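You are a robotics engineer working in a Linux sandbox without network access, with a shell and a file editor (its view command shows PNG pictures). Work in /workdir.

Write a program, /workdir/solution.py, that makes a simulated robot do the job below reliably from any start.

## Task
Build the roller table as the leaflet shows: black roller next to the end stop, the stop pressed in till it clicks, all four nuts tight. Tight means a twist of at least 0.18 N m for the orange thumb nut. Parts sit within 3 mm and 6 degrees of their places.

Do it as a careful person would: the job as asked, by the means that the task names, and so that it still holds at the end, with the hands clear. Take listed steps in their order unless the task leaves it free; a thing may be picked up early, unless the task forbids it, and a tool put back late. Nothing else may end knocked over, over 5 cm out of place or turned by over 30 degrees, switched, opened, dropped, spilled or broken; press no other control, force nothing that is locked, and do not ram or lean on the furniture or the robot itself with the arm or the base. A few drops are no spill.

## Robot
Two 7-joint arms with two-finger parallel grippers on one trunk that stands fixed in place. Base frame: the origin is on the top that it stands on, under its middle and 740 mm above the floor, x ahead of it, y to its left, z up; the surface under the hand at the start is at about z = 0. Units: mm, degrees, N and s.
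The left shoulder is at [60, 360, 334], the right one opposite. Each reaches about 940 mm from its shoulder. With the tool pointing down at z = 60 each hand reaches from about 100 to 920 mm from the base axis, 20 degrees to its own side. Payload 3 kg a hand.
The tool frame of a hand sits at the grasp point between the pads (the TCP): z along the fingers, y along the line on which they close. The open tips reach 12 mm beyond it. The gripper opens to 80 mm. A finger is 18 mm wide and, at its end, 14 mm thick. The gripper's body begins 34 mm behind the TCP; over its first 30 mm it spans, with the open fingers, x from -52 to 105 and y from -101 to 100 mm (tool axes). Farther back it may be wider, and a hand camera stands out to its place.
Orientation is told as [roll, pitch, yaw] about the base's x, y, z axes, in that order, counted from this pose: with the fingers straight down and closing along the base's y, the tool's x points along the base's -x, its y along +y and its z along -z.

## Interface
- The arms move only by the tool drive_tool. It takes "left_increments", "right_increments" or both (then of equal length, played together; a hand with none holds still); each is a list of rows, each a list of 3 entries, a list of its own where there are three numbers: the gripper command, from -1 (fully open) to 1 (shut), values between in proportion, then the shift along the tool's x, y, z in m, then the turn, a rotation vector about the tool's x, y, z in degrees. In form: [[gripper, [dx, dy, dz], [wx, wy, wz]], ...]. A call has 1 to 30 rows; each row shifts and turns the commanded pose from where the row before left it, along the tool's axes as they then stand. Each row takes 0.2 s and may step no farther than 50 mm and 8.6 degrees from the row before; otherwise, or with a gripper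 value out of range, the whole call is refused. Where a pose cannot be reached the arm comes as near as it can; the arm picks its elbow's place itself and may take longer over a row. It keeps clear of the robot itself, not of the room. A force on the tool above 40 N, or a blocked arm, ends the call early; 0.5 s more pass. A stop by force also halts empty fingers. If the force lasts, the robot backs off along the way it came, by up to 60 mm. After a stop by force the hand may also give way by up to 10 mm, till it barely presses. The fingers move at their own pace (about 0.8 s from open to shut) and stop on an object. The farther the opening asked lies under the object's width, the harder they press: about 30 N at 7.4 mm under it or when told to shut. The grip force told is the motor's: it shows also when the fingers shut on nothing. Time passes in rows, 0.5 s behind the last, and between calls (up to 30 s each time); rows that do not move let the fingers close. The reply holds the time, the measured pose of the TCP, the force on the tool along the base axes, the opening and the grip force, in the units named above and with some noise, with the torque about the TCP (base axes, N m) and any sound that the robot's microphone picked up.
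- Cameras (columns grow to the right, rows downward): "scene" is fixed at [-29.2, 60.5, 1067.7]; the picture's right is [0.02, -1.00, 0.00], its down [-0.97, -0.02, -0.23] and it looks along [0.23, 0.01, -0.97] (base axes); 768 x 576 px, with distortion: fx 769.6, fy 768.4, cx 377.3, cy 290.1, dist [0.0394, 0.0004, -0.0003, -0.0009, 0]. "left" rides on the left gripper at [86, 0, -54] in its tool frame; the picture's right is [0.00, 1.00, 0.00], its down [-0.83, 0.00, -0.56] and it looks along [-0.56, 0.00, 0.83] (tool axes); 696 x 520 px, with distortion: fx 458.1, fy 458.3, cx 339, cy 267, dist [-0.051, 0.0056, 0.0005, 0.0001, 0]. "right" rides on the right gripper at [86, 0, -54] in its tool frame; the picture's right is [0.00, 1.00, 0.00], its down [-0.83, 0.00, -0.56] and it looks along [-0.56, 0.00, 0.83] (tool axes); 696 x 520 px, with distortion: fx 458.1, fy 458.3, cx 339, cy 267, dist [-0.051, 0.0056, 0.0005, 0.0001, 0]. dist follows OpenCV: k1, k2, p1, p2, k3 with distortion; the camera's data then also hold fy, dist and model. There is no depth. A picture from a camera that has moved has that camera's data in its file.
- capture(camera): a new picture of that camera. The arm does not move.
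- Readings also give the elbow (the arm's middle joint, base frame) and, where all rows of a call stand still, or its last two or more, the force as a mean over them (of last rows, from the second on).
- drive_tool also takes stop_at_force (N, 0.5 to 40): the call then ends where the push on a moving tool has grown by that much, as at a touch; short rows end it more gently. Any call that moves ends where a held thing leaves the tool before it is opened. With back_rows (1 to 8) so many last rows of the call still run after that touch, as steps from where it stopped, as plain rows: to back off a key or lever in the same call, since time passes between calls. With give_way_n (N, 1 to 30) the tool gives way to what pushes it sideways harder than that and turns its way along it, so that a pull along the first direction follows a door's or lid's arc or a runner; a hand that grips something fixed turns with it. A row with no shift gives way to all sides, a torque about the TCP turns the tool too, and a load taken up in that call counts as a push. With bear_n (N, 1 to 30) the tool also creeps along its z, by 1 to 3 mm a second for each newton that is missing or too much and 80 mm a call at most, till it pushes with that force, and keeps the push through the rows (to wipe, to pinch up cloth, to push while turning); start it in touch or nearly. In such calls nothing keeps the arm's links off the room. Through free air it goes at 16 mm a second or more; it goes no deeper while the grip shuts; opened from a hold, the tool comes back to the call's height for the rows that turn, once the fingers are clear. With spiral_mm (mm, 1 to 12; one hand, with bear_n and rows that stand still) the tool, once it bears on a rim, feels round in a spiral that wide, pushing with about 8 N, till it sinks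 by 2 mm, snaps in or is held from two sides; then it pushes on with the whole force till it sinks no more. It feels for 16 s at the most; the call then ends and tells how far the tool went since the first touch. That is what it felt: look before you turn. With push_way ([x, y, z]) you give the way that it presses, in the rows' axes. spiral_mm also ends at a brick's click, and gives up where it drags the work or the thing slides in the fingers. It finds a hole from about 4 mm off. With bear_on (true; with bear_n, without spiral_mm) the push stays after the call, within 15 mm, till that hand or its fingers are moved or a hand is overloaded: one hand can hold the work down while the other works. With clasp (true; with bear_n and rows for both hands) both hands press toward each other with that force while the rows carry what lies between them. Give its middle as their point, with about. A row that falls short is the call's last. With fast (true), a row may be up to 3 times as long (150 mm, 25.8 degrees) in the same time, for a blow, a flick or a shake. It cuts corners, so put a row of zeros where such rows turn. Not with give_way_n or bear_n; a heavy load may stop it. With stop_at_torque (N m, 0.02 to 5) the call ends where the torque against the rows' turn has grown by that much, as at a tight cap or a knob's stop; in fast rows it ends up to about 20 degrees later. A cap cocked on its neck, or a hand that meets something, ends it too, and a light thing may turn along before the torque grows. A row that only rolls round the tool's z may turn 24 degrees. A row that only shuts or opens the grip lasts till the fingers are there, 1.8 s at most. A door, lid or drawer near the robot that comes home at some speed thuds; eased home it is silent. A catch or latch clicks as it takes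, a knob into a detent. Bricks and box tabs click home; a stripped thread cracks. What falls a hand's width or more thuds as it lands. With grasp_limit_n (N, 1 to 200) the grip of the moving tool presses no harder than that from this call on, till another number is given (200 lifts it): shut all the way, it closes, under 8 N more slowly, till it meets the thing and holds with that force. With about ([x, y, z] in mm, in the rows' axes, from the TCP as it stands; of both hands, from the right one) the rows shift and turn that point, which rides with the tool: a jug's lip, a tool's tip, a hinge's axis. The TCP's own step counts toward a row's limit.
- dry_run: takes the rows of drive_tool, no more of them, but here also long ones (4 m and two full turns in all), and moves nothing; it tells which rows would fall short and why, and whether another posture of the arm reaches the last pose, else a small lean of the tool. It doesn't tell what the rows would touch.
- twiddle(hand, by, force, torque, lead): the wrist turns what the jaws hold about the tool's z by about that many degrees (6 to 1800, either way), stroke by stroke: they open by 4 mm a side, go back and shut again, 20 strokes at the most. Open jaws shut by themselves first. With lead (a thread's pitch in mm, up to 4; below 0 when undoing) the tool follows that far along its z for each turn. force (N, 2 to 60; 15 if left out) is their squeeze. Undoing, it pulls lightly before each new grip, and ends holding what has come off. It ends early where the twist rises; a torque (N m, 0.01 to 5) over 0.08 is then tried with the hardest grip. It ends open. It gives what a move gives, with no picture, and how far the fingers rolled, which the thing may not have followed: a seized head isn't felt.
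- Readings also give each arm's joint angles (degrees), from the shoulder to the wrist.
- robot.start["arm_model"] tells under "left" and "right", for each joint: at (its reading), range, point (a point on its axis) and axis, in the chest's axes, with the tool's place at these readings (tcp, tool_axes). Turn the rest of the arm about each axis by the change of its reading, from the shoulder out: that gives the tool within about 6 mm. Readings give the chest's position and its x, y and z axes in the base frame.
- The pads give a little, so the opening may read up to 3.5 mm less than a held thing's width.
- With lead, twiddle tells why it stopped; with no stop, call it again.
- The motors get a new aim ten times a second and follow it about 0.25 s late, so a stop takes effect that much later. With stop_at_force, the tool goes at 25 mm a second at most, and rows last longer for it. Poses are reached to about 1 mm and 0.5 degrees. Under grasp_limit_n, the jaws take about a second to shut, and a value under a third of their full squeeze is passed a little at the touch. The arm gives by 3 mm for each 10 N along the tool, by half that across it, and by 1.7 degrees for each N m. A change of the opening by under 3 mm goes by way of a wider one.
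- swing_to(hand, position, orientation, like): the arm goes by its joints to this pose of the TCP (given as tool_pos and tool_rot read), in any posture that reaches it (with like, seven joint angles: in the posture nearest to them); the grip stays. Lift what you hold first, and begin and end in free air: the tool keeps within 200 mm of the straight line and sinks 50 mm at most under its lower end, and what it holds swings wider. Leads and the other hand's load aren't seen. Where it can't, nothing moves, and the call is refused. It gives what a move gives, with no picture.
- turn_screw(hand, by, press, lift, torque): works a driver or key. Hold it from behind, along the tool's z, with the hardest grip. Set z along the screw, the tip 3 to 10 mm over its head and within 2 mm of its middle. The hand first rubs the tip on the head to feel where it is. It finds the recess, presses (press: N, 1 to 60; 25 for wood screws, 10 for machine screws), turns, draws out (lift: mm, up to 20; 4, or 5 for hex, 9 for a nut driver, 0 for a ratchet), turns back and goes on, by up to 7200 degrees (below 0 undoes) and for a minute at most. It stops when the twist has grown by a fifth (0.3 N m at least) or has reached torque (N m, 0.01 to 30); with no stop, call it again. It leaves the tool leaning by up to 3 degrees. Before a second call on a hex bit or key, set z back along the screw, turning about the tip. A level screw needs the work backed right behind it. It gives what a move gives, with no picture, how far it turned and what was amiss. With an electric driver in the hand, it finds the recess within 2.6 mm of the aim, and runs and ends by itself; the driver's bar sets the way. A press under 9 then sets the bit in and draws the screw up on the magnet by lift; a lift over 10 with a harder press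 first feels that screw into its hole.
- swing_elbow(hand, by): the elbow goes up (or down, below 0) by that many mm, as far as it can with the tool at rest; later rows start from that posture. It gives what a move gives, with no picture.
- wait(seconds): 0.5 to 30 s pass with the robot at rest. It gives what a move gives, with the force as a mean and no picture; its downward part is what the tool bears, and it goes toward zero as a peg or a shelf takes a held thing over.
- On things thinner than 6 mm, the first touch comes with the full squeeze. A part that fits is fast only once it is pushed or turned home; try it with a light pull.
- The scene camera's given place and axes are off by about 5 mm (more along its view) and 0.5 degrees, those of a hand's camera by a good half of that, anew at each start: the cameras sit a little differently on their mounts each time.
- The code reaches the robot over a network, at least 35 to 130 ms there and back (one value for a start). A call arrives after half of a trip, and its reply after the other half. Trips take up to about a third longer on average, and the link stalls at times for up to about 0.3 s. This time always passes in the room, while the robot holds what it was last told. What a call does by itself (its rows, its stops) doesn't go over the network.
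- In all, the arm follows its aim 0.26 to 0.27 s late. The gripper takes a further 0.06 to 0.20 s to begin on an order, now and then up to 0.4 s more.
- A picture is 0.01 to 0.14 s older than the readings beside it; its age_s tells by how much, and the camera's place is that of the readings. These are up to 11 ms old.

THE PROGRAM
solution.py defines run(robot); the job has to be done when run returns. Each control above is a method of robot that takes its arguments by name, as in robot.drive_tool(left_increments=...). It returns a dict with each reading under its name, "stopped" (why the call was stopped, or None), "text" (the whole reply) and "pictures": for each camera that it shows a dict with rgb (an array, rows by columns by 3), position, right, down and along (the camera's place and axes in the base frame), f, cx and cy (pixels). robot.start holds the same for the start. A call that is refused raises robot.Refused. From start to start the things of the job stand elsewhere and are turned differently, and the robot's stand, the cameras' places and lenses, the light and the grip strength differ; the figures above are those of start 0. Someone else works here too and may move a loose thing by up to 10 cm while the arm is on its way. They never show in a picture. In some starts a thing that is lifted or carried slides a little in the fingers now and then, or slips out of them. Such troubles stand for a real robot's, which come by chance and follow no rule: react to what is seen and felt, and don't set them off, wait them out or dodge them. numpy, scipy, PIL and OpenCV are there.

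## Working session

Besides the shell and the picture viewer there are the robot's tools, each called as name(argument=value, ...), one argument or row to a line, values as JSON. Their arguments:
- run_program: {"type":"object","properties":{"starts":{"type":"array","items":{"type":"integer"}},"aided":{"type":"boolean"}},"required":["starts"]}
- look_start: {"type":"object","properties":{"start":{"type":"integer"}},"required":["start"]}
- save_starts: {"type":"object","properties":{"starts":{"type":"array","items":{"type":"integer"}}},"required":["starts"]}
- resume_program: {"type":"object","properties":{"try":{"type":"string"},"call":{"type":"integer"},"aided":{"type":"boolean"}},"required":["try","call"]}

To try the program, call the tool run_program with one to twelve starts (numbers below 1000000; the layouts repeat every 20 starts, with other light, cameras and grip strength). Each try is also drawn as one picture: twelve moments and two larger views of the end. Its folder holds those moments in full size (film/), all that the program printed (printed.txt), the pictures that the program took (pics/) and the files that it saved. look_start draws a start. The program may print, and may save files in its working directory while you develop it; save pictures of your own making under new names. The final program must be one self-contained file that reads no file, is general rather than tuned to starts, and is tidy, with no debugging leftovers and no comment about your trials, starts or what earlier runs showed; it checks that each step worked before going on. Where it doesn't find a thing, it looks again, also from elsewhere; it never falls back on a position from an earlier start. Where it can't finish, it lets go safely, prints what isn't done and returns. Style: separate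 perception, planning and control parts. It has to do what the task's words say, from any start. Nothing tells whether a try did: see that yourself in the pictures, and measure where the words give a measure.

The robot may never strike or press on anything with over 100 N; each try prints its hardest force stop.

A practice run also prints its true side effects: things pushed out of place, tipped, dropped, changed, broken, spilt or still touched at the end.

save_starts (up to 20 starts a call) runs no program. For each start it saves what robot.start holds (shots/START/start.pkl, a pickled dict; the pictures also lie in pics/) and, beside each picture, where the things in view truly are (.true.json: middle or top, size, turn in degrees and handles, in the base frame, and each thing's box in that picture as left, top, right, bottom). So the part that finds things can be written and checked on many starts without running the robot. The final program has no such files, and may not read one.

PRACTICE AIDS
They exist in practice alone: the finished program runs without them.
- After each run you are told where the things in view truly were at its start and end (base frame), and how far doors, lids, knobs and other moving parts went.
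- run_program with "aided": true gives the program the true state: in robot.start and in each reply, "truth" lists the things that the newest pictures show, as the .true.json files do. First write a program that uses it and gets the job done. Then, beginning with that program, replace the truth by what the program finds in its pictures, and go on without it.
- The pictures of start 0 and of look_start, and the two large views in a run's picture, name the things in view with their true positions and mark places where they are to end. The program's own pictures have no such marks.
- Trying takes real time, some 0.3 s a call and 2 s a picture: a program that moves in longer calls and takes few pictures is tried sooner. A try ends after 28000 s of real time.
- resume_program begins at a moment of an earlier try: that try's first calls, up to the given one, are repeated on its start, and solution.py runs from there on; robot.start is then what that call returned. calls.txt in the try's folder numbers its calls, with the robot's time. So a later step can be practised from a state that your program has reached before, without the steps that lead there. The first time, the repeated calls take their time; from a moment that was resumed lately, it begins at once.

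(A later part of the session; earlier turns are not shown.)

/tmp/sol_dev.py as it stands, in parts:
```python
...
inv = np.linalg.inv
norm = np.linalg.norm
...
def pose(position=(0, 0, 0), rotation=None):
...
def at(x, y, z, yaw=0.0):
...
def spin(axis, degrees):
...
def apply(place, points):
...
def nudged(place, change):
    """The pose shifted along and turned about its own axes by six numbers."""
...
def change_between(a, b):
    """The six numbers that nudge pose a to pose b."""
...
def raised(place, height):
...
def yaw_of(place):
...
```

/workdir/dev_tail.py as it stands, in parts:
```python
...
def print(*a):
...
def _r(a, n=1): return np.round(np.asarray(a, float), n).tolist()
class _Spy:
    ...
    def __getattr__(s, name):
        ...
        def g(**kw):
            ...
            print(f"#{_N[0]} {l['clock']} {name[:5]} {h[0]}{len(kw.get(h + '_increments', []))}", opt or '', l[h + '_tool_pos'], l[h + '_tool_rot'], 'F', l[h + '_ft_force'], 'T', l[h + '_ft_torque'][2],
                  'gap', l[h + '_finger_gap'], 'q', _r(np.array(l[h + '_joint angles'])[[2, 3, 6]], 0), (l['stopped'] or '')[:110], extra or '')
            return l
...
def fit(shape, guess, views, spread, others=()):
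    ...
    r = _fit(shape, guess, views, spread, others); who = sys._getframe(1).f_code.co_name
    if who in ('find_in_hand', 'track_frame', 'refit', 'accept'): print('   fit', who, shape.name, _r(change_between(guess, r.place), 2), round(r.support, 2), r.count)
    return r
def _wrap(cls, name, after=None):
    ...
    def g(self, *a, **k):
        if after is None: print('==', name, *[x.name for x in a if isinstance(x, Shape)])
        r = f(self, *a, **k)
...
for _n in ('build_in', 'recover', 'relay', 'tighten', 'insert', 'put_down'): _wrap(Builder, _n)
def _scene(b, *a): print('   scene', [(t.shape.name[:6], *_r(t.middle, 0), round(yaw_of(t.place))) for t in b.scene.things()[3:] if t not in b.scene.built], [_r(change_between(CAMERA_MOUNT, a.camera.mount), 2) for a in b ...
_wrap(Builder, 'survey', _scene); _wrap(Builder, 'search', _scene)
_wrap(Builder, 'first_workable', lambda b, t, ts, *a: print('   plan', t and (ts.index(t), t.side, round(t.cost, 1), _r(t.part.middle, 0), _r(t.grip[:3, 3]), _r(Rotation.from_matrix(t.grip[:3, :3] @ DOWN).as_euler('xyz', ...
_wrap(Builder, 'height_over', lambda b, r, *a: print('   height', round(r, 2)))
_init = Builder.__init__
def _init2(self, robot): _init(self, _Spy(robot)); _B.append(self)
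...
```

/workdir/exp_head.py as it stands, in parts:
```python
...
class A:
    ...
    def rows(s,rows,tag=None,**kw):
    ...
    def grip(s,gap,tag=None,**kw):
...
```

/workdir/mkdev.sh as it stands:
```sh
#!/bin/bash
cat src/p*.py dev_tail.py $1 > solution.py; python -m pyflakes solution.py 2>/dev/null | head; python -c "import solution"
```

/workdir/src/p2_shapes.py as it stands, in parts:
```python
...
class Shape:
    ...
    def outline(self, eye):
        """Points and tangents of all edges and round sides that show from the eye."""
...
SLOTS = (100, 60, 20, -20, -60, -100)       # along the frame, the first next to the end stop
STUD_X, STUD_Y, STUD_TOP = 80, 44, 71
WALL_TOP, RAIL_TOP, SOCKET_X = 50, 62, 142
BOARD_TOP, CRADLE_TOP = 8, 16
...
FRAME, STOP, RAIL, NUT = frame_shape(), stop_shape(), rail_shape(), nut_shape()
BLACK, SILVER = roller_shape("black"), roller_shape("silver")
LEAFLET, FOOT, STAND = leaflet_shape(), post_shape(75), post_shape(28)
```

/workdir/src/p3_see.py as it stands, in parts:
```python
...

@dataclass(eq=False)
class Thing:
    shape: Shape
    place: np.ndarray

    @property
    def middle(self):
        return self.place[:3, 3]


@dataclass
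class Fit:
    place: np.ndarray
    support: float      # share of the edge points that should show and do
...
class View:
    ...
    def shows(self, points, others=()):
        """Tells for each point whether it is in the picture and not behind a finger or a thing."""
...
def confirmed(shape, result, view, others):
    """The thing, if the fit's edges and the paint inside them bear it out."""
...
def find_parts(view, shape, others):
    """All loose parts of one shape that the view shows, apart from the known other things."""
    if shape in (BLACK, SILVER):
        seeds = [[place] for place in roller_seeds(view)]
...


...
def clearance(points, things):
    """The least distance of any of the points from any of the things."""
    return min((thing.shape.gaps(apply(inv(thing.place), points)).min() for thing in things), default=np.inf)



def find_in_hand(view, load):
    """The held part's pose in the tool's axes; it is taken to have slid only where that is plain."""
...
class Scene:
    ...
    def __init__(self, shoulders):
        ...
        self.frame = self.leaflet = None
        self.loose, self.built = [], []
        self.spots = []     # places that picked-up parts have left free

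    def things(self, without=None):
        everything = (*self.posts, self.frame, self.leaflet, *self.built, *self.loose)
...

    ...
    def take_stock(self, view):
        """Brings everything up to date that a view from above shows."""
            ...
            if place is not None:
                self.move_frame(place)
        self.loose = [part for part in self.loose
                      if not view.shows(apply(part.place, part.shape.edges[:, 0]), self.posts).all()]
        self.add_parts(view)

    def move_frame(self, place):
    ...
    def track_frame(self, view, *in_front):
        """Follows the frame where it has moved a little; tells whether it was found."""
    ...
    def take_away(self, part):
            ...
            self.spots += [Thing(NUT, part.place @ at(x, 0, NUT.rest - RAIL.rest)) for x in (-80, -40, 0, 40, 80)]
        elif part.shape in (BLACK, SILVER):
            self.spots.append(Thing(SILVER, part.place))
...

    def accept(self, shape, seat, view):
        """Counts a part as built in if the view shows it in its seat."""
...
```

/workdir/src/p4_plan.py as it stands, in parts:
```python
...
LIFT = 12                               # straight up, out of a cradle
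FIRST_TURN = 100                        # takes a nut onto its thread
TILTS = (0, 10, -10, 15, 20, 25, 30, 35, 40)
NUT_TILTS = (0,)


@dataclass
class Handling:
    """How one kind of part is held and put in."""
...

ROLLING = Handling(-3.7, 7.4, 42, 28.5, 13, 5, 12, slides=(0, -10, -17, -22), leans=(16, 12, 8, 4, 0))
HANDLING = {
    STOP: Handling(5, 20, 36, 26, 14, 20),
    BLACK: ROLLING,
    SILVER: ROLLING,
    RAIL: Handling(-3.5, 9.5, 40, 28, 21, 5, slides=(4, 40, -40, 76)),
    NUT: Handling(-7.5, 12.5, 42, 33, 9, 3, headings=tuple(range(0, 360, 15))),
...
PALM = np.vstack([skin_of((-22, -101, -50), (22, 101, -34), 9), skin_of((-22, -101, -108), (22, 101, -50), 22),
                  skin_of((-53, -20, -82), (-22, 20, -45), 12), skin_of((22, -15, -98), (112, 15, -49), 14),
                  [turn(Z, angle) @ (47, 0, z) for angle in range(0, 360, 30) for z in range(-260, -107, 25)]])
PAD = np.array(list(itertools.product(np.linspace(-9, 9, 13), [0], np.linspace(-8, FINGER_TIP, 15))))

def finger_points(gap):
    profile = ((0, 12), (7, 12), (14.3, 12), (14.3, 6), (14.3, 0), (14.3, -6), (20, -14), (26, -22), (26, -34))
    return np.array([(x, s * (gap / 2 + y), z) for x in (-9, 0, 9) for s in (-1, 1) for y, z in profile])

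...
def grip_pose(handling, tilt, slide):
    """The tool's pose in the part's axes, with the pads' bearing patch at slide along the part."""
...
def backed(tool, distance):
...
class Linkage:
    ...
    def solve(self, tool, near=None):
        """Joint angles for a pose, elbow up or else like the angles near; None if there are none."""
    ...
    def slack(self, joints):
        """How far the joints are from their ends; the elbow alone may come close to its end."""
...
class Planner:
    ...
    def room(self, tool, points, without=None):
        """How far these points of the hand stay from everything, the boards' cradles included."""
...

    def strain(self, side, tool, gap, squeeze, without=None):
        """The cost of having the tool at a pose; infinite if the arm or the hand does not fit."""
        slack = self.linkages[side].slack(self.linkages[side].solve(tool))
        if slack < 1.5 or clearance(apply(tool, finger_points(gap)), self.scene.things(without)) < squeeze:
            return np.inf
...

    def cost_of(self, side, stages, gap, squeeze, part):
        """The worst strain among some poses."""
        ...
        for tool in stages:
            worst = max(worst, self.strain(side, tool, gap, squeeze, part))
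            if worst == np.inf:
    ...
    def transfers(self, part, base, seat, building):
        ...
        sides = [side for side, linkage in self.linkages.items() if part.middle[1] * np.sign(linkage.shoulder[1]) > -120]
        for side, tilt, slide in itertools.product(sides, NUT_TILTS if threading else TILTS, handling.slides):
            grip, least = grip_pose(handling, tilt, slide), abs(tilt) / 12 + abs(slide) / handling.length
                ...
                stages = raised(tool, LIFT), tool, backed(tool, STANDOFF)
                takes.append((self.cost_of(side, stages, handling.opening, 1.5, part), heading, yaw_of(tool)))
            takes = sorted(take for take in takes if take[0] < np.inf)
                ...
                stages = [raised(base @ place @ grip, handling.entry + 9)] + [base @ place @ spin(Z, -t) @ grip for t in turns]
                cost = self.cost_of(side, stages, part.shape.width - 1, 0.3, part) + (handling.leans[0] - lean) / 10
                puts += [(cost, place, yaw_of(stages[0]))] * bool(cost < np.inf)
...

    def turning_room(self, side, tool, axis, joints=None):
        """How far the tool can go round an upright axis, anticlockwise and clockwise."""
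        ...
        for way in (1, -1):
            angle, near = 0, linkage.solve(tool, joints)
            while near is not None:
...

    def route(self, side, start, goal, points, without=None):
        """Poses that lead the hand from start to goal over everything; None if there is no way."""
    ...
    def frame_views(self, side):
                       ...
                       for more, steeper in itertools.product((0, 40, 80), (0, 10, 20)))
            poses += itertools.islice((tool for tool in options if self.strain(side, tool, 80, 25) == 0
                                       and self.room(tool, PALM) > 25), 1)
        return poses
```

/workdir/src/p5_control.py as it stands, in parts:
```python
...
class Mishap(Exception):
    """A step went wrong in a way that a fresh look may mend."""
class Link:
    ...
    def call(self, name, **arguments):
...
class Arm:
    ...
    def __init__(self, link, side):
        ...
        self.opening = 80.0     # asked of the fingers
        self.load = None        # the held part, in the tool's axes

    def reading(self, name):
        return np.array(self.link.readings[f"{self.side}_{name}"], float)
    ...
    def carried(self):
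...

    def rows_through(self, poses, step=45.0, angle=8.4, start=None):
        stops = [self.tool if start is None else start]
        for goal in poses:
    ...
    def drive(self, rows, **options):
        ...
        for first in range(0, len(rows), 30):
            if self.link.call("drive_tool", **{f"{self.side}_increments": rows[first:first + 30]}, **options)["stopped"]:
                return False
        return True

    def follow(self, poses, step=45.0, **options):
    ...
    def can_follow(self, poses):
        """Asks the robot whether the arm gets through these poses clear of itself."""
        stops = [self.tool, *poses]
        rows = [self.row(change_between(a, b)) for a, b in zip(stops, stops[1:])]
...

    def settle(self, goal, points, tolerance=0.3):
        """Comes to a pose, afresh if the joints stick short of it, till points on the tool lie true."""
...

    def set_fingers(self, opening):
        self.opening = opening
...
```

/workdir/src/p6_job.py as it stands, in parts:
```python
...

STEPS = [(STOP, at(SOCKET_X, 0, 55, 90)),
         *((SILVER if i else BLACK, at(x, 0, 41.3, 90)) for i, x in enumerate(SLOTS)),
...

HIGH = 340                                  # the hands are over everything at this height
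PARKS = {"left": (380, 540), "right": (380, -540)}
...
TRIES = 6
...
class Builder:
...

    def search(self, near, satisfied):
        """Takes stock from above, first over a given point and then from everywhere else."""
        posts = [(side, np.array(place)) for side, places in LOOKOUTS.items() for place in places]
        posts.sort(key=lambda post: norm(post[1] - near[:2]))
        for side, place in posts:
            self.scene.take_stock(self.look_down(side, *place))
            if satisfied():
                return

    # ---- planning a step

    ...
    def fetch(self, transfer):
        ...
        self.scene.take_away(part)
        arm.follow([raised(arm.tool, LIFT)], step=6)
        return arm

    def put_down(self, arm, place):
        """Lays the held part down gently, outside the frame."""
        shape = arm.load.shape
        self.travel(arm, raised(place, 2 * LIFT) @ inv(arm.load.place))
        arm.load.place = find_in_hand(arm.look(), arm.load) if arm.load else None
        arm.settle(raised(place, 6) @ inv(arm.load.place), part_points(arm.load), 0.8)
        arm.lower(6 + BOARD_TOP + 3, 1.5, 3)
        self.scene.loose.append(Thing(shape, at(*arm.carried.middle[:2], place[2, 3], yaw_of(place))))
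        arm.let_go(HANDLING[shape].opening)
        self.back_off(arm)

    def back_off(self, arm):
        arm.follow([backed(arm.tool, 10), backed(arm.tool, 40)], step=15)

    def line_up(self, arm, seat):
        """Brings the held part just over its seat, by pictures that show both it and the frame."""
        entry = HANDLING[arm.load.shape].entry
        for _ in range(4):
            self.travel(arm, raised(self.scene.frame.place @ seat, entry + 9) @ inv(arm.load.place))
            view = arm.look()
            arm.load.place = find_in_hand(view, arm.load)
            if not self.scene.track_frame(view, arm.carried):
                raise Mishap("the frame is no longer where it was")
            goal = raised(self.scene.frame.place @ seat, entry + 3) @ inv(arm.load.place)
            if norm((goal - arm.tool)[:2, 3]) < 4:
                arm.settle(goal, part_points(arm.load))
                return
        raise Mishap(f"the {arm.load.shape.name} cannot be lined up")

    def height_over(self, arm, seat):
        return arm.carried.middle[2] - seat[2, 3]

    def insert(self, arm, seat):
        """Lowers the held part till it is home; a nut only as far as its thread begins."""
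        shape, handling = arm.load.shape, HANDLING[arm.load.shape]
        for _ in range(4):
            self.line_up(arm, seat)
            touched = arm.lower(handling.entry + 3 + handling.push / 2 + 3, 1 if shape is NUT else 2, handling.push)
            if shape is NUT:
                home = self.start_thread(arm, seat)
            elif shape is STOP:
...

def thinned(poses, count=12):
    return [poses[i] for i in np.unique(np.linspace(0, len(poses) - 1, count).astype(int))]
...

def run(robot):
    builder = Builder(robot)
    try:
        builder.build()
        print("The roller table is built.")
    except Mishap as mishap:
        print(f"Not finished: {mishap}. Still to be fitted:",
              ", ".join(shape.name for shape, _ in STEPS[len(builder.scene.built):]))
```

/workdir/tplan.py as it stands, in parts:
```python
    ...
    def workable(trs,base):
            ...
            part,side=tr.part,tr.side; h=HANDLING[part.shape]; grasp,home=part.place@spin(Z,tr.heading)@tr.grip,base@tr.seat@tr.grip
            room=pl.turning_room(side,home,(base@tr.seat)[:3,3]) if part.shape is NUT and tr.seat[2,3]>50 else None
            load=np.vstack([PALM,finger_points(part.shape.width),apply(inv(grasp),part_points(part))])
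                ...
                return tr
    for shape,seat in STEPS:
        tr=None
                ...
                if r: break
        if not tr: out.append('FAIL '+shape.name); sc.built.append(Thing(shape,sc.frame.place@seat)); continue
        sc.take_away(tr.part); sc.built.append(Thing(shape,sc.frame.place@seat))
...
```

```bash
cd /workdir && python - <<'EOF'
import re
def sub(f, a, b, n=1):
    s = open(f).read(); assert s.count(a) >= 1, (f, a[:60]); open(f, 'w').write(s.replace(a, b) if n == 0 else s.replace(a, b, n))

# ---- shapes: the seats belong to the model of the job
s = open('src/p2_shapes.py').read()
s += '''ROLLERS = BLACK, SILVER

# The leaflet's steps: each part with its pose in the frame's axes.
STEPS = [(STOP, at(SOCKET_X, 0, 55, 90)),
         *((SILVER if i else BLACK, at(x, 0, 41.3, 90)) for i, x in enumerate(SLOTS)),
         *((RAIL, at(0, y, WALL_TOP + RAIL.rest)) for y in (STUD_Y, -STUD_Y)),
         *((NUT, at(x, y, RAIL_TOP + NUT.rest)) for y in (STUD_Y, -STUD_Y) for x in (STUD_X, -STUD_X))]
THREAD = 5.6    # a nut stands this much over its seat when its thread begins to take
'''
open('src/p2_shapes.py', 'w').write(s)

# ---- perception
f = 'src/p3_see.py'
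sub(f, 'if shape in (BLACK, SILVER):', 'if shape in ROLLERS:')
sub(f, 'elif part.shape in (BLACK, SILVER):', 'elif part.shape in ROLLERS:')
sub(f, '''@dataclass
class Fit:''', '''@dataclass(eq=False)
class Seat:
    """A part's place in the frame, and how far the work on it has come."""
    shape: Shape
    place: np.ndarray       # in the frame's axes
    part: Thing = None
    fast: bool = False      # lying home, clicked in or tight
    mishaps: int = 0


@dataclass
class Fit:''')
sub(f, '''        self.loose, self.built = [], []
''', '''        self.seats = [Seat(shape, place) for shape, place in STEPS]
        self.loose = []
''')
sub(f, '''    def things(self, without=None):''', '''    @property
    def built(self):
        return [seat.part for seat in self.seats if seat.part]

    def next_seat(self):
        return next((seat for seat in self.seats if not (seat.part and seat.fast)), None)

    def things(self, without=None):''')
sub(f, '''                self.move_frame(place)
        self.loose = [''', '''                self.move_frame(place)
        seat = self.next_seat()
        if view.shows(apply(self.frame.place @ seat.place, seat.shape.edges[:, 0]), self.posts).all():
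            self.check_seat(seat, view)
        self.loose = [''')
s = open(f).read()
s = s[:s.index('    def accept(self')] + '''    def check_seat(self, seat, view):
        """Notes, and tells, whether the view shows a part in the seat."""
        seat.part = None
        others = [self.frame, *self.built]
        for height in (THREAD, 0) if seat.shape is NUT else (0,):
            place = raised(self.frame.place @ seat.place, height)
            result = fit(seat.shape, place, [view], (2.5, 2.5, 0, 0, 0, 0), others)
            if confirmed(seat.shape, result, view, others) and norm(change_between(place, result.place)) < 3:
                seat.part = Thing(seat.shape, place)
        return seat.part is not None
'''
s = s.replace("default=np.inf)\n\n\n\n", "default=np.inf)\n\n\n")
open(f, 'w').write(s)

# ---- planning
f = 'src/p4_plan.py'
sub(f, "NUT_TILTS = (0,)\n", "")
sub(f, "NUT_TILTS if threading else TILTS", "[0] if threading else TILTS")
sub(f, "42, 28.5, 13", "42, 27.3, 13")
sub(f, '''    profile = ((0, 12), (7, 12), (14.3, 12), (14.3, 6), (14.3, 0), (14.3, -6), (20, -14), (26, -22), (26, -34))
    return np.array([(x, s * (gap / 2 + y), z) for x in (-9, 0, 9) for s in (-1, 1) for y, z in profile])''',
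'''    finger = FINGER + gap / 2 * Y
    return np.vstack([finger, finger * (1, -1, 1)])''')
sub(f, '''PAD = np''', '''FINGER = np.array([(x * np.interp(z, (-20, -4), (10.5, 9)), y * np.interp(z, (-22, -6), (26, 14.3)), z)
                   for x, y in ((-1, 0), (1, 0), (-1, 1), (0, 1), (1, 1)) for z in (*range(12, -19, -3), -26, -34)])
PAD = np''')
sub(f, '''    def strain(self, side, tool, gap, squeeze, without=None):''', '''    def fingers_fit(self, tool, gap, without):
        """Only rollers in their slots, which give way a little, may be all but touched."""
        fingers, built = apply(tool, finger_points(gap)), self.scene.built
        return all(clearance(fingers, [thing]) > (0.3 if thing.shape in ROLLERS and thing in built else 2)
                   for thing in self.scene.things(without) if thing is self.scene.frame
                   or thing.shape is LEAFLET or norm(thing.middle - tool[:3, 3]) < 200)

    def strain(self, side, tool, gap, without=None):''')
sub(f, "if slack < 1.5 or clearance(apply(tool, finger_points(gap)), self.scene.things(without)) < squeeze:", "if slack < 1.5 or not self.fingers_fit(tool, gap, without):")
sub(f, "def cost_of(self, side, stages, gap, squeeze, part):", "def cost_of(self, side, stages, gap, part):")
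sub(f, "self.strain(side, tool, gap, squeeze, part)", "self.strain(side, tool, gap, part)")
sub(f, "handling.opening, 1.5, part)", "handling.opening, part)")
sub(f, "part.shape.width - 1, 0.3, part)", "part.shape.width - 1, part)")
sub(f, '''if self.strain(side, tool, 80, 25) == 0
                                       and self.room(tool, PALM) > 25), 1)''', '''if self.strain(side, tool, 80) == 0
                                       and self.room(tool, np.vstack([PALM, finger_points(80)])) > 25), 1)''')
sub(f, '''    def route(self, side''', '''    def turning_grips(self, axis):
        """Upright grips on a seated nut as (span of a stroke, side, the tool's pose at its start)."""
        found = []
        for side, heading in itertools.product(self.linkages, range(0, 360, 60)):
            tool = at(*axis, heading) @ grip_pose(HANDLING[NUT], 0, 0)
            if self.linkages[side].slack(self.linkages[side].solve(tool)) > 2 and self.room(tool, PALM) > 8:
                back, forth = self.turning_room(side, tool, axis)
                found.append((back + forth, side, tool @ spin(Z, -back)))
        return found

    def route(self, side''')
sub(f, "def turning_room(self, side, tool, axis, joints=None):", "def turning_room(self, side, tool, axis):")
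sub(f, "angle, near = 0, linkage.solve(tool, joints)", "angle, near = 0, linkage.solve(tool)")

# ---- control
f = 'src/p5_control.py'
sub(f, '''        self.load = None        # the held part, in the tool's axes
''', '''        self.load = None        # the held part, in the tool's axes
        self.aim = self.tool    # the commanded pose, which the joints reach only in small jumps
''')
sub(f, '''    def rows_through(self, poses, step=45.0, angle=8.4, start=None):
        stops = [self.tool if start is None else start]''', '''    def rows_through(self, poses, step=45.0, angle=8.4):
        stops = [self.aim]''')
sub(f, '''            if self.link.call("drive_tool", **{f"{self.side}_increments": rows[first:first + 30]}, **options)["stopped"]:
                return False
        return True
''', '''            batch = rows[first:first + 30]
            stopped = self.link.call("drive_tool", **{f"{self.side}_increments": batch}, **options)["stopped"]
            for _, shift, rotation in batch:
                self.aim = nudged(self.aim, np.r_[1000 * np.array(shift), rotation])
            error = change_between(self.aim, self.tool)
            self.aim = self.tool if stopped or "bear_n" in options or norm(error) > 2 else nudged(self.aim, 0.35 * error)
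            if stopped:
                return False
        return True
''')
s = open(f).read()
a, b = s.index('    def settle('), s.index('    def set_fingers(')
s = s[:a] + '''    def lower(self, start, depth, step, force):
        """Goes straight down from a pose close by till it is pushed back; tells whether that happened."""
        return not self.drive(self.rows_through([start, raised(start, -depth)], step), stop_at_force=force)

''' + s[b:]
s = s.rstrip() + "\n        self.aim = self.tool\n"
s = s.replace("stops = [self.tool, *poses]", "stops = [self.aim, *poses]")
open(f, 'w').write(s)

# ---- job
f = 'src/p6_job.py'
s = open(f).read()
s = s[:s.index('STEPS = [')] + s[s.index('HIGH = 340'):]
a, b = s.index('    def search('), s.index('    # ---- planning a step')
s = s[:a] + '''    def search(self, near, satisfied):
        """Takes stock from above, first over a given point and then from everywhere else."""
        for side in sorted(LOOKOUTS, key=lambda side: norm(self.arms[side].tool[:2, 3] - near[:2])):
            for place in sorted(LOOKOUTS[side], key=lambda place: norm(place - near[:2] - (80, 0))):
                self.scene.take_stock(self.look_down(side, *place))
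                if satisfied():
                    return

''' + s[b:]
a, b = s.index('    def put_down('), s.index('def thinned(')
s = s[:a] + '''    def put_down(self, arm, place):
        """Lays the held part down gently, outside the frame."""
        shape = arm.load.shape
        self.travel(arm, raised(place, 2 * LIFT) @ inv(arm.load.place))
        arm.load.place = find_in_hand(arm.look(), arm.load)
        goal = raised(place, 6) @ inv(arm.load.place)
        arm.follow([goal])
        arm.lower(goal, 6 + BOARD_TOP + 3, 1.5, 3)
        self.scene.loose.append(Thing(shape, at(*arm.carried.middle[:2], place[2, 3], yaw_of(place))))
        arm.let_go(HANDLING[shape].opening)
        self.back_off(arm)

    def back_off(self, arm):
        arm.follow([backed(arm.aim, 10), backed(arm.aim, 40)], step=15)

    def line_up(self, arm, place):
        """Brings the held part just over its place in the frame, by pictures that show both."""
        entry = HANDLING[arm.load.shape].entry
        for _ in range(4):
            self.travel(arm, raised(self.scene.frame.place @ place, entry + 9) @ inv(arm.load.place))
            view = arm.look()
            arm.load.place = find_in_hand(view, arm.load)
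            if not self.scene.track_frame(view, arm.carried):
                raise Mishap("the frame is no longer where it was")
            goal = raised(self.scene.frame.place @ place, entry + 3) @ inv(arm.load.place)
            if norm((goal - arm.tool)[:2, 3]) < 4:
                arm.follow([raised(goal, 2)])
                arm.follow([goal])
                return goal
        raise Mishap(f"the {arm.load.shape.name} cannot be lined up")

    def height_over(self, arm, place):
        return arm.carried.middle[2] - place[2, 3]

    def insert(self, arm, place):
        """Lowers the held part till it is home; a nut only as far as its thread begins."""
        shape, handling = arm.load.shape, HANDLING[arm.load.shape]
        for _ in range(TRIES):
            goal = self.line_up(arm, place)
            touched = arm.lower(goal, handling.entry + handling.push / 2 + 6, 1 if shape is NUT else 2, handling.push)
            if shape is NUT:
                home = self.start_thread(arm, place)
            elif shape is STOP:
                home = "heard" in self.link.readings["text"] and abs(self.height_over(arm, place)) < 3.5
            else:
                home = touched and abs(self.height_over(arm, place)) < 2
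            if home:
                return
            arm.follow([raised(arm.aim, handling.entry + 9 - self.height_over(arm, place))], step=5)
        raise Mishap(f"the {shape.name} does not go in")

    def start_thread(self, arm, place):
        """Turns the nut onto its stud under a light push; tells whether it had slid over the stud's tip."""
        if self.height_over(arm, place) > THREAD + 1.6:
            arm.drive([arm.row()] * 5, bear_n=5)
        if not THREAD - 2.6 < self.height_over(arm, place) < THREAD + 1.6:
            return False
        axis = pose(arm.carried.middle)
        poses = [axis @ spin(Z, -angle) @ inv(axis) @ arm.aim for angle in np.linspace(0, FIRST_TURN, 16)[1:]]
        arm.drive(arm.rows_through(poses), bear_n=4, push_way=(-arm.tool[2, :3]).tolist())
        return True

    def build_in(self, seat):
        transfer = self.choose(seat.shape, seat.place)
        arm = self.fetch(transfer)
        self.insert(arm, transfer.seat)
        seat.fast = seat.shape is not NUT
        arm.let_go(HANDLING[seat.shape].release)
        self.back_off(arm)
        view = arm.look()
        self.scene.track_frame(view, Thing(seat.shape, self.scene.frame.place @ seat.place))
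        if not self.scene.check_seat(seat, view):
            raise Mishap(f"the {seat.shape.name} does not show in its place")

    # ---- tightening a nut

    def straddle(self, seat):
        """Brings open fingers round a started nut; returns the arm and the span of its strokes."""
        nearest = min(self.arms, key=lambda side: norm(self.arms[side].tool[:3, 3] - seat.part.middle))
        grips = self.planner.turning_grips(apply(self.scene.frame.place, seat.place[:3, 3]))
        for span, side, first in sorted(grips, key=lambda grip: -min(grip[0], 240) * (1 + (grip[1] == nearest))):
            arm = self.take_turn(side)
            over = raised(first, 40)
            if span >= 30 and self.planner.route(side, arm.tool, over, arm.outline(HANDLING[NUT].opening)):
                break
        else:
            raise Mishap("no hand has room to turn the nut")
        self.travel(arm, over, HANDLING[NUT].release)
        view = arm.look()
        if not (self.scene.track_frame(view) and self.scene.check_seat(seat, view)):
            raise Mishap("the nut is no longer on its stud")
        first[:2, 3] = seat.part.middle[:2]
        arm.follow([raised(first, 25), raised(first, THREAD)], step=5, stop_at_force=6)
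        return arm, first, span

    def tighten(self, seat):
        """Runs a started nut down its stud, stroke by stroke, and pulls it tight."""
        arm, first, span = self.straddle(seat)
        turned = FIRST_TURN
        while not seat.fast:
            if turned > FULL_TURN:
                raise Mishap("the nut does not get tight")
            arm.set_fingers(0)
            if not arm.grips(NUT):
                raise Mishap("the fingers did not close well on the nut")
            quick = np.clip(FREE_TURN - turned, 0, span)
            slow = min(span - quick, 6 * (29 - np.ceil(quick / 24)))
            ran = arm.drive(arm.rolls(quick, 24) + arm.rolls(slow, 6), stop_at_torque=0.1)
            if not ran:
                seat.fast = self.pull_tight(arm, span - (yaw_of(first) - yaw_of(arm.aim) + 10) % 360 + 10)
            ahead = (yaw_of(first) - yaw_of(arm.aim) + 10) % 360 - 10
            turned += ahead
            arm.opening = HANDLING[NUT].release
            if not seat.fast:
                arm.drive([arm.row()] + arm.rolls(-ahead, 24))
                arm.follow([raised(first, max(0, THREAD - turned / 360))])
        arm.set_fingers(HANDLING[NUT].release)
        self.back_off(arm)

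    def pull_tight(self, arm, room):
        """Turns on in small steps till the twist is reached; tells whether it was."""
        for _ in range(int(min(room, 75) / 3)):
            if arm.twist > TIGHT - 0.03:
                twists = []
                for _ in range(4):
                    arm.rest()
                    twists.append(arm.twist)
                if np.mean(twists) > TIGHT:
                    return True
            arm.drive(arm.rolls(3, 1.5))
        return False

    # ---- the whole job

    def free_hands(self):
        """Puts back what a hand still holds, and draws the fingers out of the work."""
        for arm in self.arms.values():
            if arm.load and arm.grips(arm.load.shape):
                self.put_down(arm, self.origin)
            elif arm.tool[2, 3] < 110:
                arm.let_go(max(arm.gap + 4, arm.opening))
                self.back_off(arm)
            arm.load = None

    def recover(self):
        """Frees the hands and looks at everything afresh."""
        scene = self.scene
        self.free_hands()
        lowest = min(self.arms.values(), key=lambda arm: arm.tool[2, 3])
        self.search(lowest.tool[:3, 3], lambda: len(scene.loose) + len(scene.built) >= len(STEPS))

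    def build(self):
        self.survey()
        troubled = len(self.scene.loose) < len(STEPS)
        while seat := self.scene.next_seat():
            try:
                if troubled:
                    troubled = False
                    self.recover()
                elif seat.part and seat.shape is NUT:
                    self.tighten(seat)
                else:
                    self.build_in(seat)
            except Mishap as mishap:
                print(f"{seat.shape.name}: {mishap}")
                troubled, seat.mishaps = True, seat.mishaps + 1
                if seat.mishaps >= TRIES:
                    raise

    def finish(self):
        try:
            self.free_hands()
            for arm in self.arms.values():
                self.park(arm)
        except Mishap as mishap:
            print(f"Could not draw back: {mishap}")


''' + s[b:]
s = s[:s.index('def run(robot)')] + '''def run(robot):
    builder = Builder(robot)
    try:
        builder.build()
    except Mishap as mishap:
        print(f"Giving up: {mishap}")
    builder.finish()
    undone = [seat.shape.name for seat in builder.scene.seats if not (seat.part and seat.fast)]
    print("Not done: " + ", ".join(undone) if undone else "The roller table is built.")
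'''
s = s.replace("arm.follow([raised(arm.tool, LIFT)], step=6)", "arm.follow([raised(arm.aim, LIFT)], step=6)")
open(f, 'w').write(s)

f = 'dev_tail.py'
sub(f, "'accept')", "'check_seat')")
sub(f, "print('==', name, *[x.name for x in a if isinstance(x, Shape)])", "print('==', name, *[x.shape.name for x in a if isinstance(x, Seat)])")
sub(f, "round(t.cost, 1)", "round(float(t.cost), 1)")
sub(f, "(l['stopped'] or '')[:110]", "(l['stopped'] or '').replace('stopped in ', '').replace(' hand', '').replace('the force on the tool', 'F')[:90]")
s = open(f).read()
s = s.replace("_init = Builder.__init__", "_wrap(Builder, 'straddle', lambda b, r, *a: print('   straddle', r[0].side, r[2]))\n_init = Builder.__init__")
s = s.replace("def _scene(b, *a): print('   scene', [(t.shape.name[:6], *_r(t.middle, 0), round(yaw_of(t.place))) for", "def _scene(b, *a): print('   scene', *[t.shape.name[:3] + ':%d,%d,%d/%d' % (*np.rint(t.middle), round(yaw_of(t.place))) for")
open(f, 'w').write(s)

f = 'tplan.py'
sub(f, "for shape,seat in STEPS:", "for S in sc.seats:\n        shape,seat=S.shape,S.place")
sub(f, "sc.built.append(Thing(shape,sc.frame.place@seat))", "S.part=Thing(shape,sc.frame.place@seat)", 0)
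sub(f, "room=pl.turning_room(side,home,(base@tr.seat)[:3,3]) if", "room=[max(g[0] for g in pl.turning_grips((base@tr.seat)[:3,3]))] if")
EOF
./mkdev.sh; (timeout 500 python tplan.py 0 1 2 3 4 5 6 7 8 9 > /tmp/tp1.txt 2>&1 &) ; timeout 560 python tplan.py 10 11 12 13 14 15 16 17 18 19 > /tmp/tp2.txt 2>&1; sleep 5; cat /tmp/tp1.txt /tmp/tp2.txt
```

```text
0 42 endR 2.5 t30|blaR 3.6 t-10 l12|silL 2.3 t15 l8|silL 5.9 t20 l0|silL 7.5 t25 x22 l0|silL 7.3 t25 l16|silR 0.5 t0 l16|raiL 1.7 t20 x-4|raiR 0.8 t0 x40|~nutR 2.1 t25|nutR 0.0 t0 300|~nutR 2.5 t30|nutR 0.0 t0 300|~nutR 2.9 t35|nutR 0.0 t0 306|~nutR 5.4 t35|nutR 0.0 t0 306
1 41 endR 2.5 t30|blaR 3.6 t-10 l12|silL 2.1 t15 l8|silL 4.3 t15 l0|silL 5.9 t20 l0|silL 7.4 t15 x22 l0|silR 1.3 t15 l16|raiL 1.1 t-10 x-4|raiR 0.8 t0 x40|~nutR 2.1 t25|nutR 0.0 t0 306|~nutR 2.5 t30|nutR 0.0 t0 306|~nutR 2.9 t35|nutR 0.0 t0 300|~nutR 5.3 t35|nutR 0.0 t0 306
2 41 endR 2.6 t30|blaR 3.6 t-10 l12|silL 2.7 t15 l8|silL 6.5 t20 l0|silL 8.5 t30 x22 l0|silL 8.4 t30 x22 l0|silR 3.2 t0 x22 l16|raiL 3.4 t20 x-4|raiR 0.9 t0 x40|~nutR 2.1 t25|nutR 0.1 t0 306|~nutR 2.5 t30|nutR 0.1 t0 300|~nutR 2.9 t35|nutR 0.1 t0 300|~nutR 5.3 t35|nutR 0.1 t0 294
3 43 endR 2.5 t30|blaR 3.6 t-10 l12|silL 2.8 t15 l8|silL 6.4 t20 l0|silL 8.2 t25 x22 l0|silL 8.5 t30 x22 l0|silR 3.2 t0 x17 l16|raiL 3.3 t20 x-4|raiR 0.8 t0 x40|~nutR 2.1 t25|nutR 0.0 t0 306|~nutR 2.5 t30|nutR 0.0 t0 300|~nutR 2.9 t35|nutR 0.0 t0 300|~nutR 5.3 t35|nutR 0.0 t0 294
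4 42 endR 2.1 t25|blaR 2.8 t-10 l12|silL 2.1 t15 l8|silL 5.2 t20 l0|silL 7.9 t25 x22 l0|silL 8.6 t30 l12|silR 10.4 t30 x22 l0|raiL 1.7 t15 x-4|raiR 2.1 t20 x-4 #5|~nutR 2.0 t20|nutR 0.1 t0 306|~nutR 2.9 t35|nutR 0.1 t0 306|~nutR 2.5 t30|nutR 0.1 t0 300|~nutR 4.8 t35|nutR 0.1 t0 300
5 45 endR 2.1 t25|blaR 3.0 t-10 l12|silL 2.1 t15 l8|silL 4.8 t15 l0|silL 6.7 t20 l0|silL 9.0 t20 x22 l0|silR 2.3 t0 x17 l16|raiL 1.5 t15 x-4|raiR 0.1 t0 x-4|~nutR 1.7 t20|nutR 0.0 t0 306|~nutR 2.3 t25|nutR 0.0 t0 300|~nutR 2.9 t35|nutR 0.0 t0 306|~nutR 4.1 t35|nutR 0.0 t0 300
6 40 endR 2.5 t30|blaR 3.6 t10 l12|silL 2.1 t15 l8|silL 4.5 t15 l0|silL 6.0 t20 l0|silL 5.6 t25 l16|silR 0.4 t0 l16|raiL 5.8 t10 x40|raiR 0.9 t10 x-4|~nutR 2.1 t25|nutR 0.0 t0 300|~nutR 2.5 t30|nutR 2.3 t0 102|~nutR 2.9 t35|nutR 0.0 t0 306|~nutR 5.3 t35|nutR 0.0 t0 300
7 40 endR 2.6 t30|blaR 3.7 t-10 l12|silL 3.2 t20 l8|silL 7.6 t25 x22 l0|silL 8.5 t30 x22 l0|silL 9.2 t30 l12|silR 6.4 t20 x22 l8|raiL 2.2 t25 x-4|raiR 0.9 t0 x40|~nutR 2.1 t25|nutR 0.1 t0 306|~nutR 2.5 t30|nutR 0.1 t0 306|~nutR 2.9 t35|nutR 0.1 t0 300|~nutR 5.3 t35|nutR 0.1 t0 300
8 43 endR 2.6 t30|blaR 3.7 t10 l12|silL 3.0 t15 l8|silL 6.6 t20 l0|silL 8.2 t25 x22 l0|silL 8.4 t25 x22 l0|silR 2.6 t20 x10 l16|raiL 2.1 t20 x-4|raiR 0.9 t0 x40|~nutR 2.1 t25|nutR 0.0 t0 300|~nutR 2.5 t30|nutR 0.0 t0 300|~nutR 2.9 t35|nutR 0.0 t0 300|~nutR 5.4 t35|nutR 0.0 t0 300
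10 39 endR 2.5 t30|blaR 3.6 t10 l12|silL 2.1 t15 l8|silL 5.9 t20 l0|silL 8.4 t25 x22 l0|silL 8.9 t30 l12|silR 5.6 t15 x22 l8|raiL 2.2 t25 x-4|raiR 0.8 t0 x40|~nutR 2.1 t25|nutR 0.0 t0 300|~nutR 2.5 t30|nutR 0.0 t0 300|~nutR 2.9 t35|nutR 0.0 t0 300|~nutR 5.3 t35|nutR 0.0 t0 300
11 40 endR 2.6 t30|blaR 3.7 t10 l12|silL 2.2 t15 l8|silL 5.4 t15 l0|silL 7.1 t20 l0|silL 6.7 t25 l16|silR 1.3 t15 l16|raiL 1.6 t15 x-4|raiR 0.9 t0 x40|~nutR 2.1 t25|nutR 0.1 t0 306|~nutR 2.6 t30|nutR 0.1 t0 300|~nutR 2.9 t35|nutR 0.1 t0 306|~nutR 5.5 t35|nutR 0.1 t0 300
12 42 endR 2.5 t30|blaR 3.6 t-10 l12|silL 3.5 t20 l8|silL 6.9 t20 l0|silL 7.6 t25 x22 l0|silL 7.1 t25 l16|silR 0.5 t0 l16|raiL 2.2 t25 x-4|raiR 0.8 t0 x40|~nutR 2.1 t25|nutR 0.0 t0 306|~nutR 2.5 t30|nutR 0.0 t0 306|~nutR 2.9 t35|nutR 0.0 t0 306|~nutR 5.3 t35|nutR 0.0 t0 300
13 41 endR 2.5 t30|blaR 3.6 t-10 l12|silL 2.7 t15 l8|silL 6.3 t20 l0|silL 8.0 t25 x22 l0|silL 7.9 t25 l16|silR 0.4 t0 l16|raiL 1.8 t20 x-4|raiR 0.8 t0 x40|~nutR 2.1 t25|nutR 0.0 t0 300|~nutR 2.5 t30|nutR 0.0 t0 306|~nutR 2.9 t35|nutR 0.0 t0 306|~nutR 5.3 t35|nutR 0.0 t0 306
14 39 endR 2.5 t30|blaR 3.6 t10 l12|silL 2.7 t15 l8|silL 6.4 t20 l0|silL 8.4 t25 x22 l0|silL 9.3 t30 l12|silR 0.4 t0 l16|raiL 1.9 t20 x-4|raiR 0.8 t0 x40|~nutR 2.1 t25|nutR 0.0 t0 306|~nutR 2.5 t30|nutR 0.0 t0 306|~nutR 2.9 t35|nutR 0.0 t0 300|~nutR 5.3 t35|nutR 0.0 t0 300
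15 40 endR 2.5 t30|blaR 3.6 t10 l12|silL 1.8 t10 l8|silL 4.5 t15 l0|silL 6.9 t20 l0|silL 9.8 t20 x22 l0|silR 3.7 t15 x17 l8|raiL 1.6 t15 x-4|raiR 0.8 t0 x40|~nutR 2.1 t25|nutR 0.0 t0 306|~nutR 2.5 t30|nutR 0.0 t0 300|~nutR 2.9 t35|nutR 0.0 t0 300|~nutR 5.3 t35|nutR 0.0 t0 300
16 40 endR 2.6 t30|blaR 3.6 t-10 l12|silL 3.1 t20 l8|silL 6.9 t20 l0|silL 8.5 t30 x22 l0|silL 8.4 t30 x22 l0|silR 1.3 t15 l16|raiL 2.2 t15 x40|raiR 0.9 t0 x40|~nutR 2.1 t25|nutR 0.1 t0 306|~nutR 2.6 t30|nutR 0.1 t0 300|~nutR 2.9 t35|nutR 0.1 t0 306|~nutR 5.5 t35|nutR 0.1 t0 300
17 38 endR 2.6 t30|blaR 3.7 t-10 l12|silL 2.1 t15 l8|silL 5.3 t15 l0|silL 7.5 t20 x22 l0|silL 7.2 t25 l16|silR 4.4 t20 x22 l8|raiL 1.5 t15 x-4|raiR 0.9 t0 x40|~nutR 2.1 t25|nutR 0.0 t0 306|~nutR 2.9 t35|nutR 0.0 t0 300|~nutR 5.3 t35|nutR 0.0 t0 306|~nutR 5.3 t35|nutR 0.0 t0 306
18 43 endR 2.3 t25|blaR 3.3 t10 l12|silL 2.1 t15 l8|silL 4.6 t15 l0|silL 6.4 t20 l0|silL 7.9 t20 x22 l0|silR 2.7 t15 x17 l16|raiL 1.4 t15 x-4|raiR 0.7 t0 x-4|~nutR 2.1 t25|nutR 0.0 t0 306|~nutR 2.9 t35|nutR 0.0 t0 306|~nutR 2.5 t30|nutR 0.0 t0 306|~nutR 5.0 t35|nutR 0.0 t0 300
19 41 endR 2.6 t30|blaR 3.6 t10 l12|silL 2.1 t15 l8|silL 4.6 t15 l0|silL 6.7 t20 l0|silL 9.8 t20 x22 l0|silR 0.5 t0 l16|raiL 2.0 t-10 x-4|raiR 0.9 t0 x40|~nutR 2.1 t25|nutR 0.0 t0 300|~nutR 2.5 t30|nutR 0.0 t0 306|~nutR 2.9 t35|nutR 0.0 t0 306|~nutR 5.3 t35|nutR 0.0 t0 300
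```

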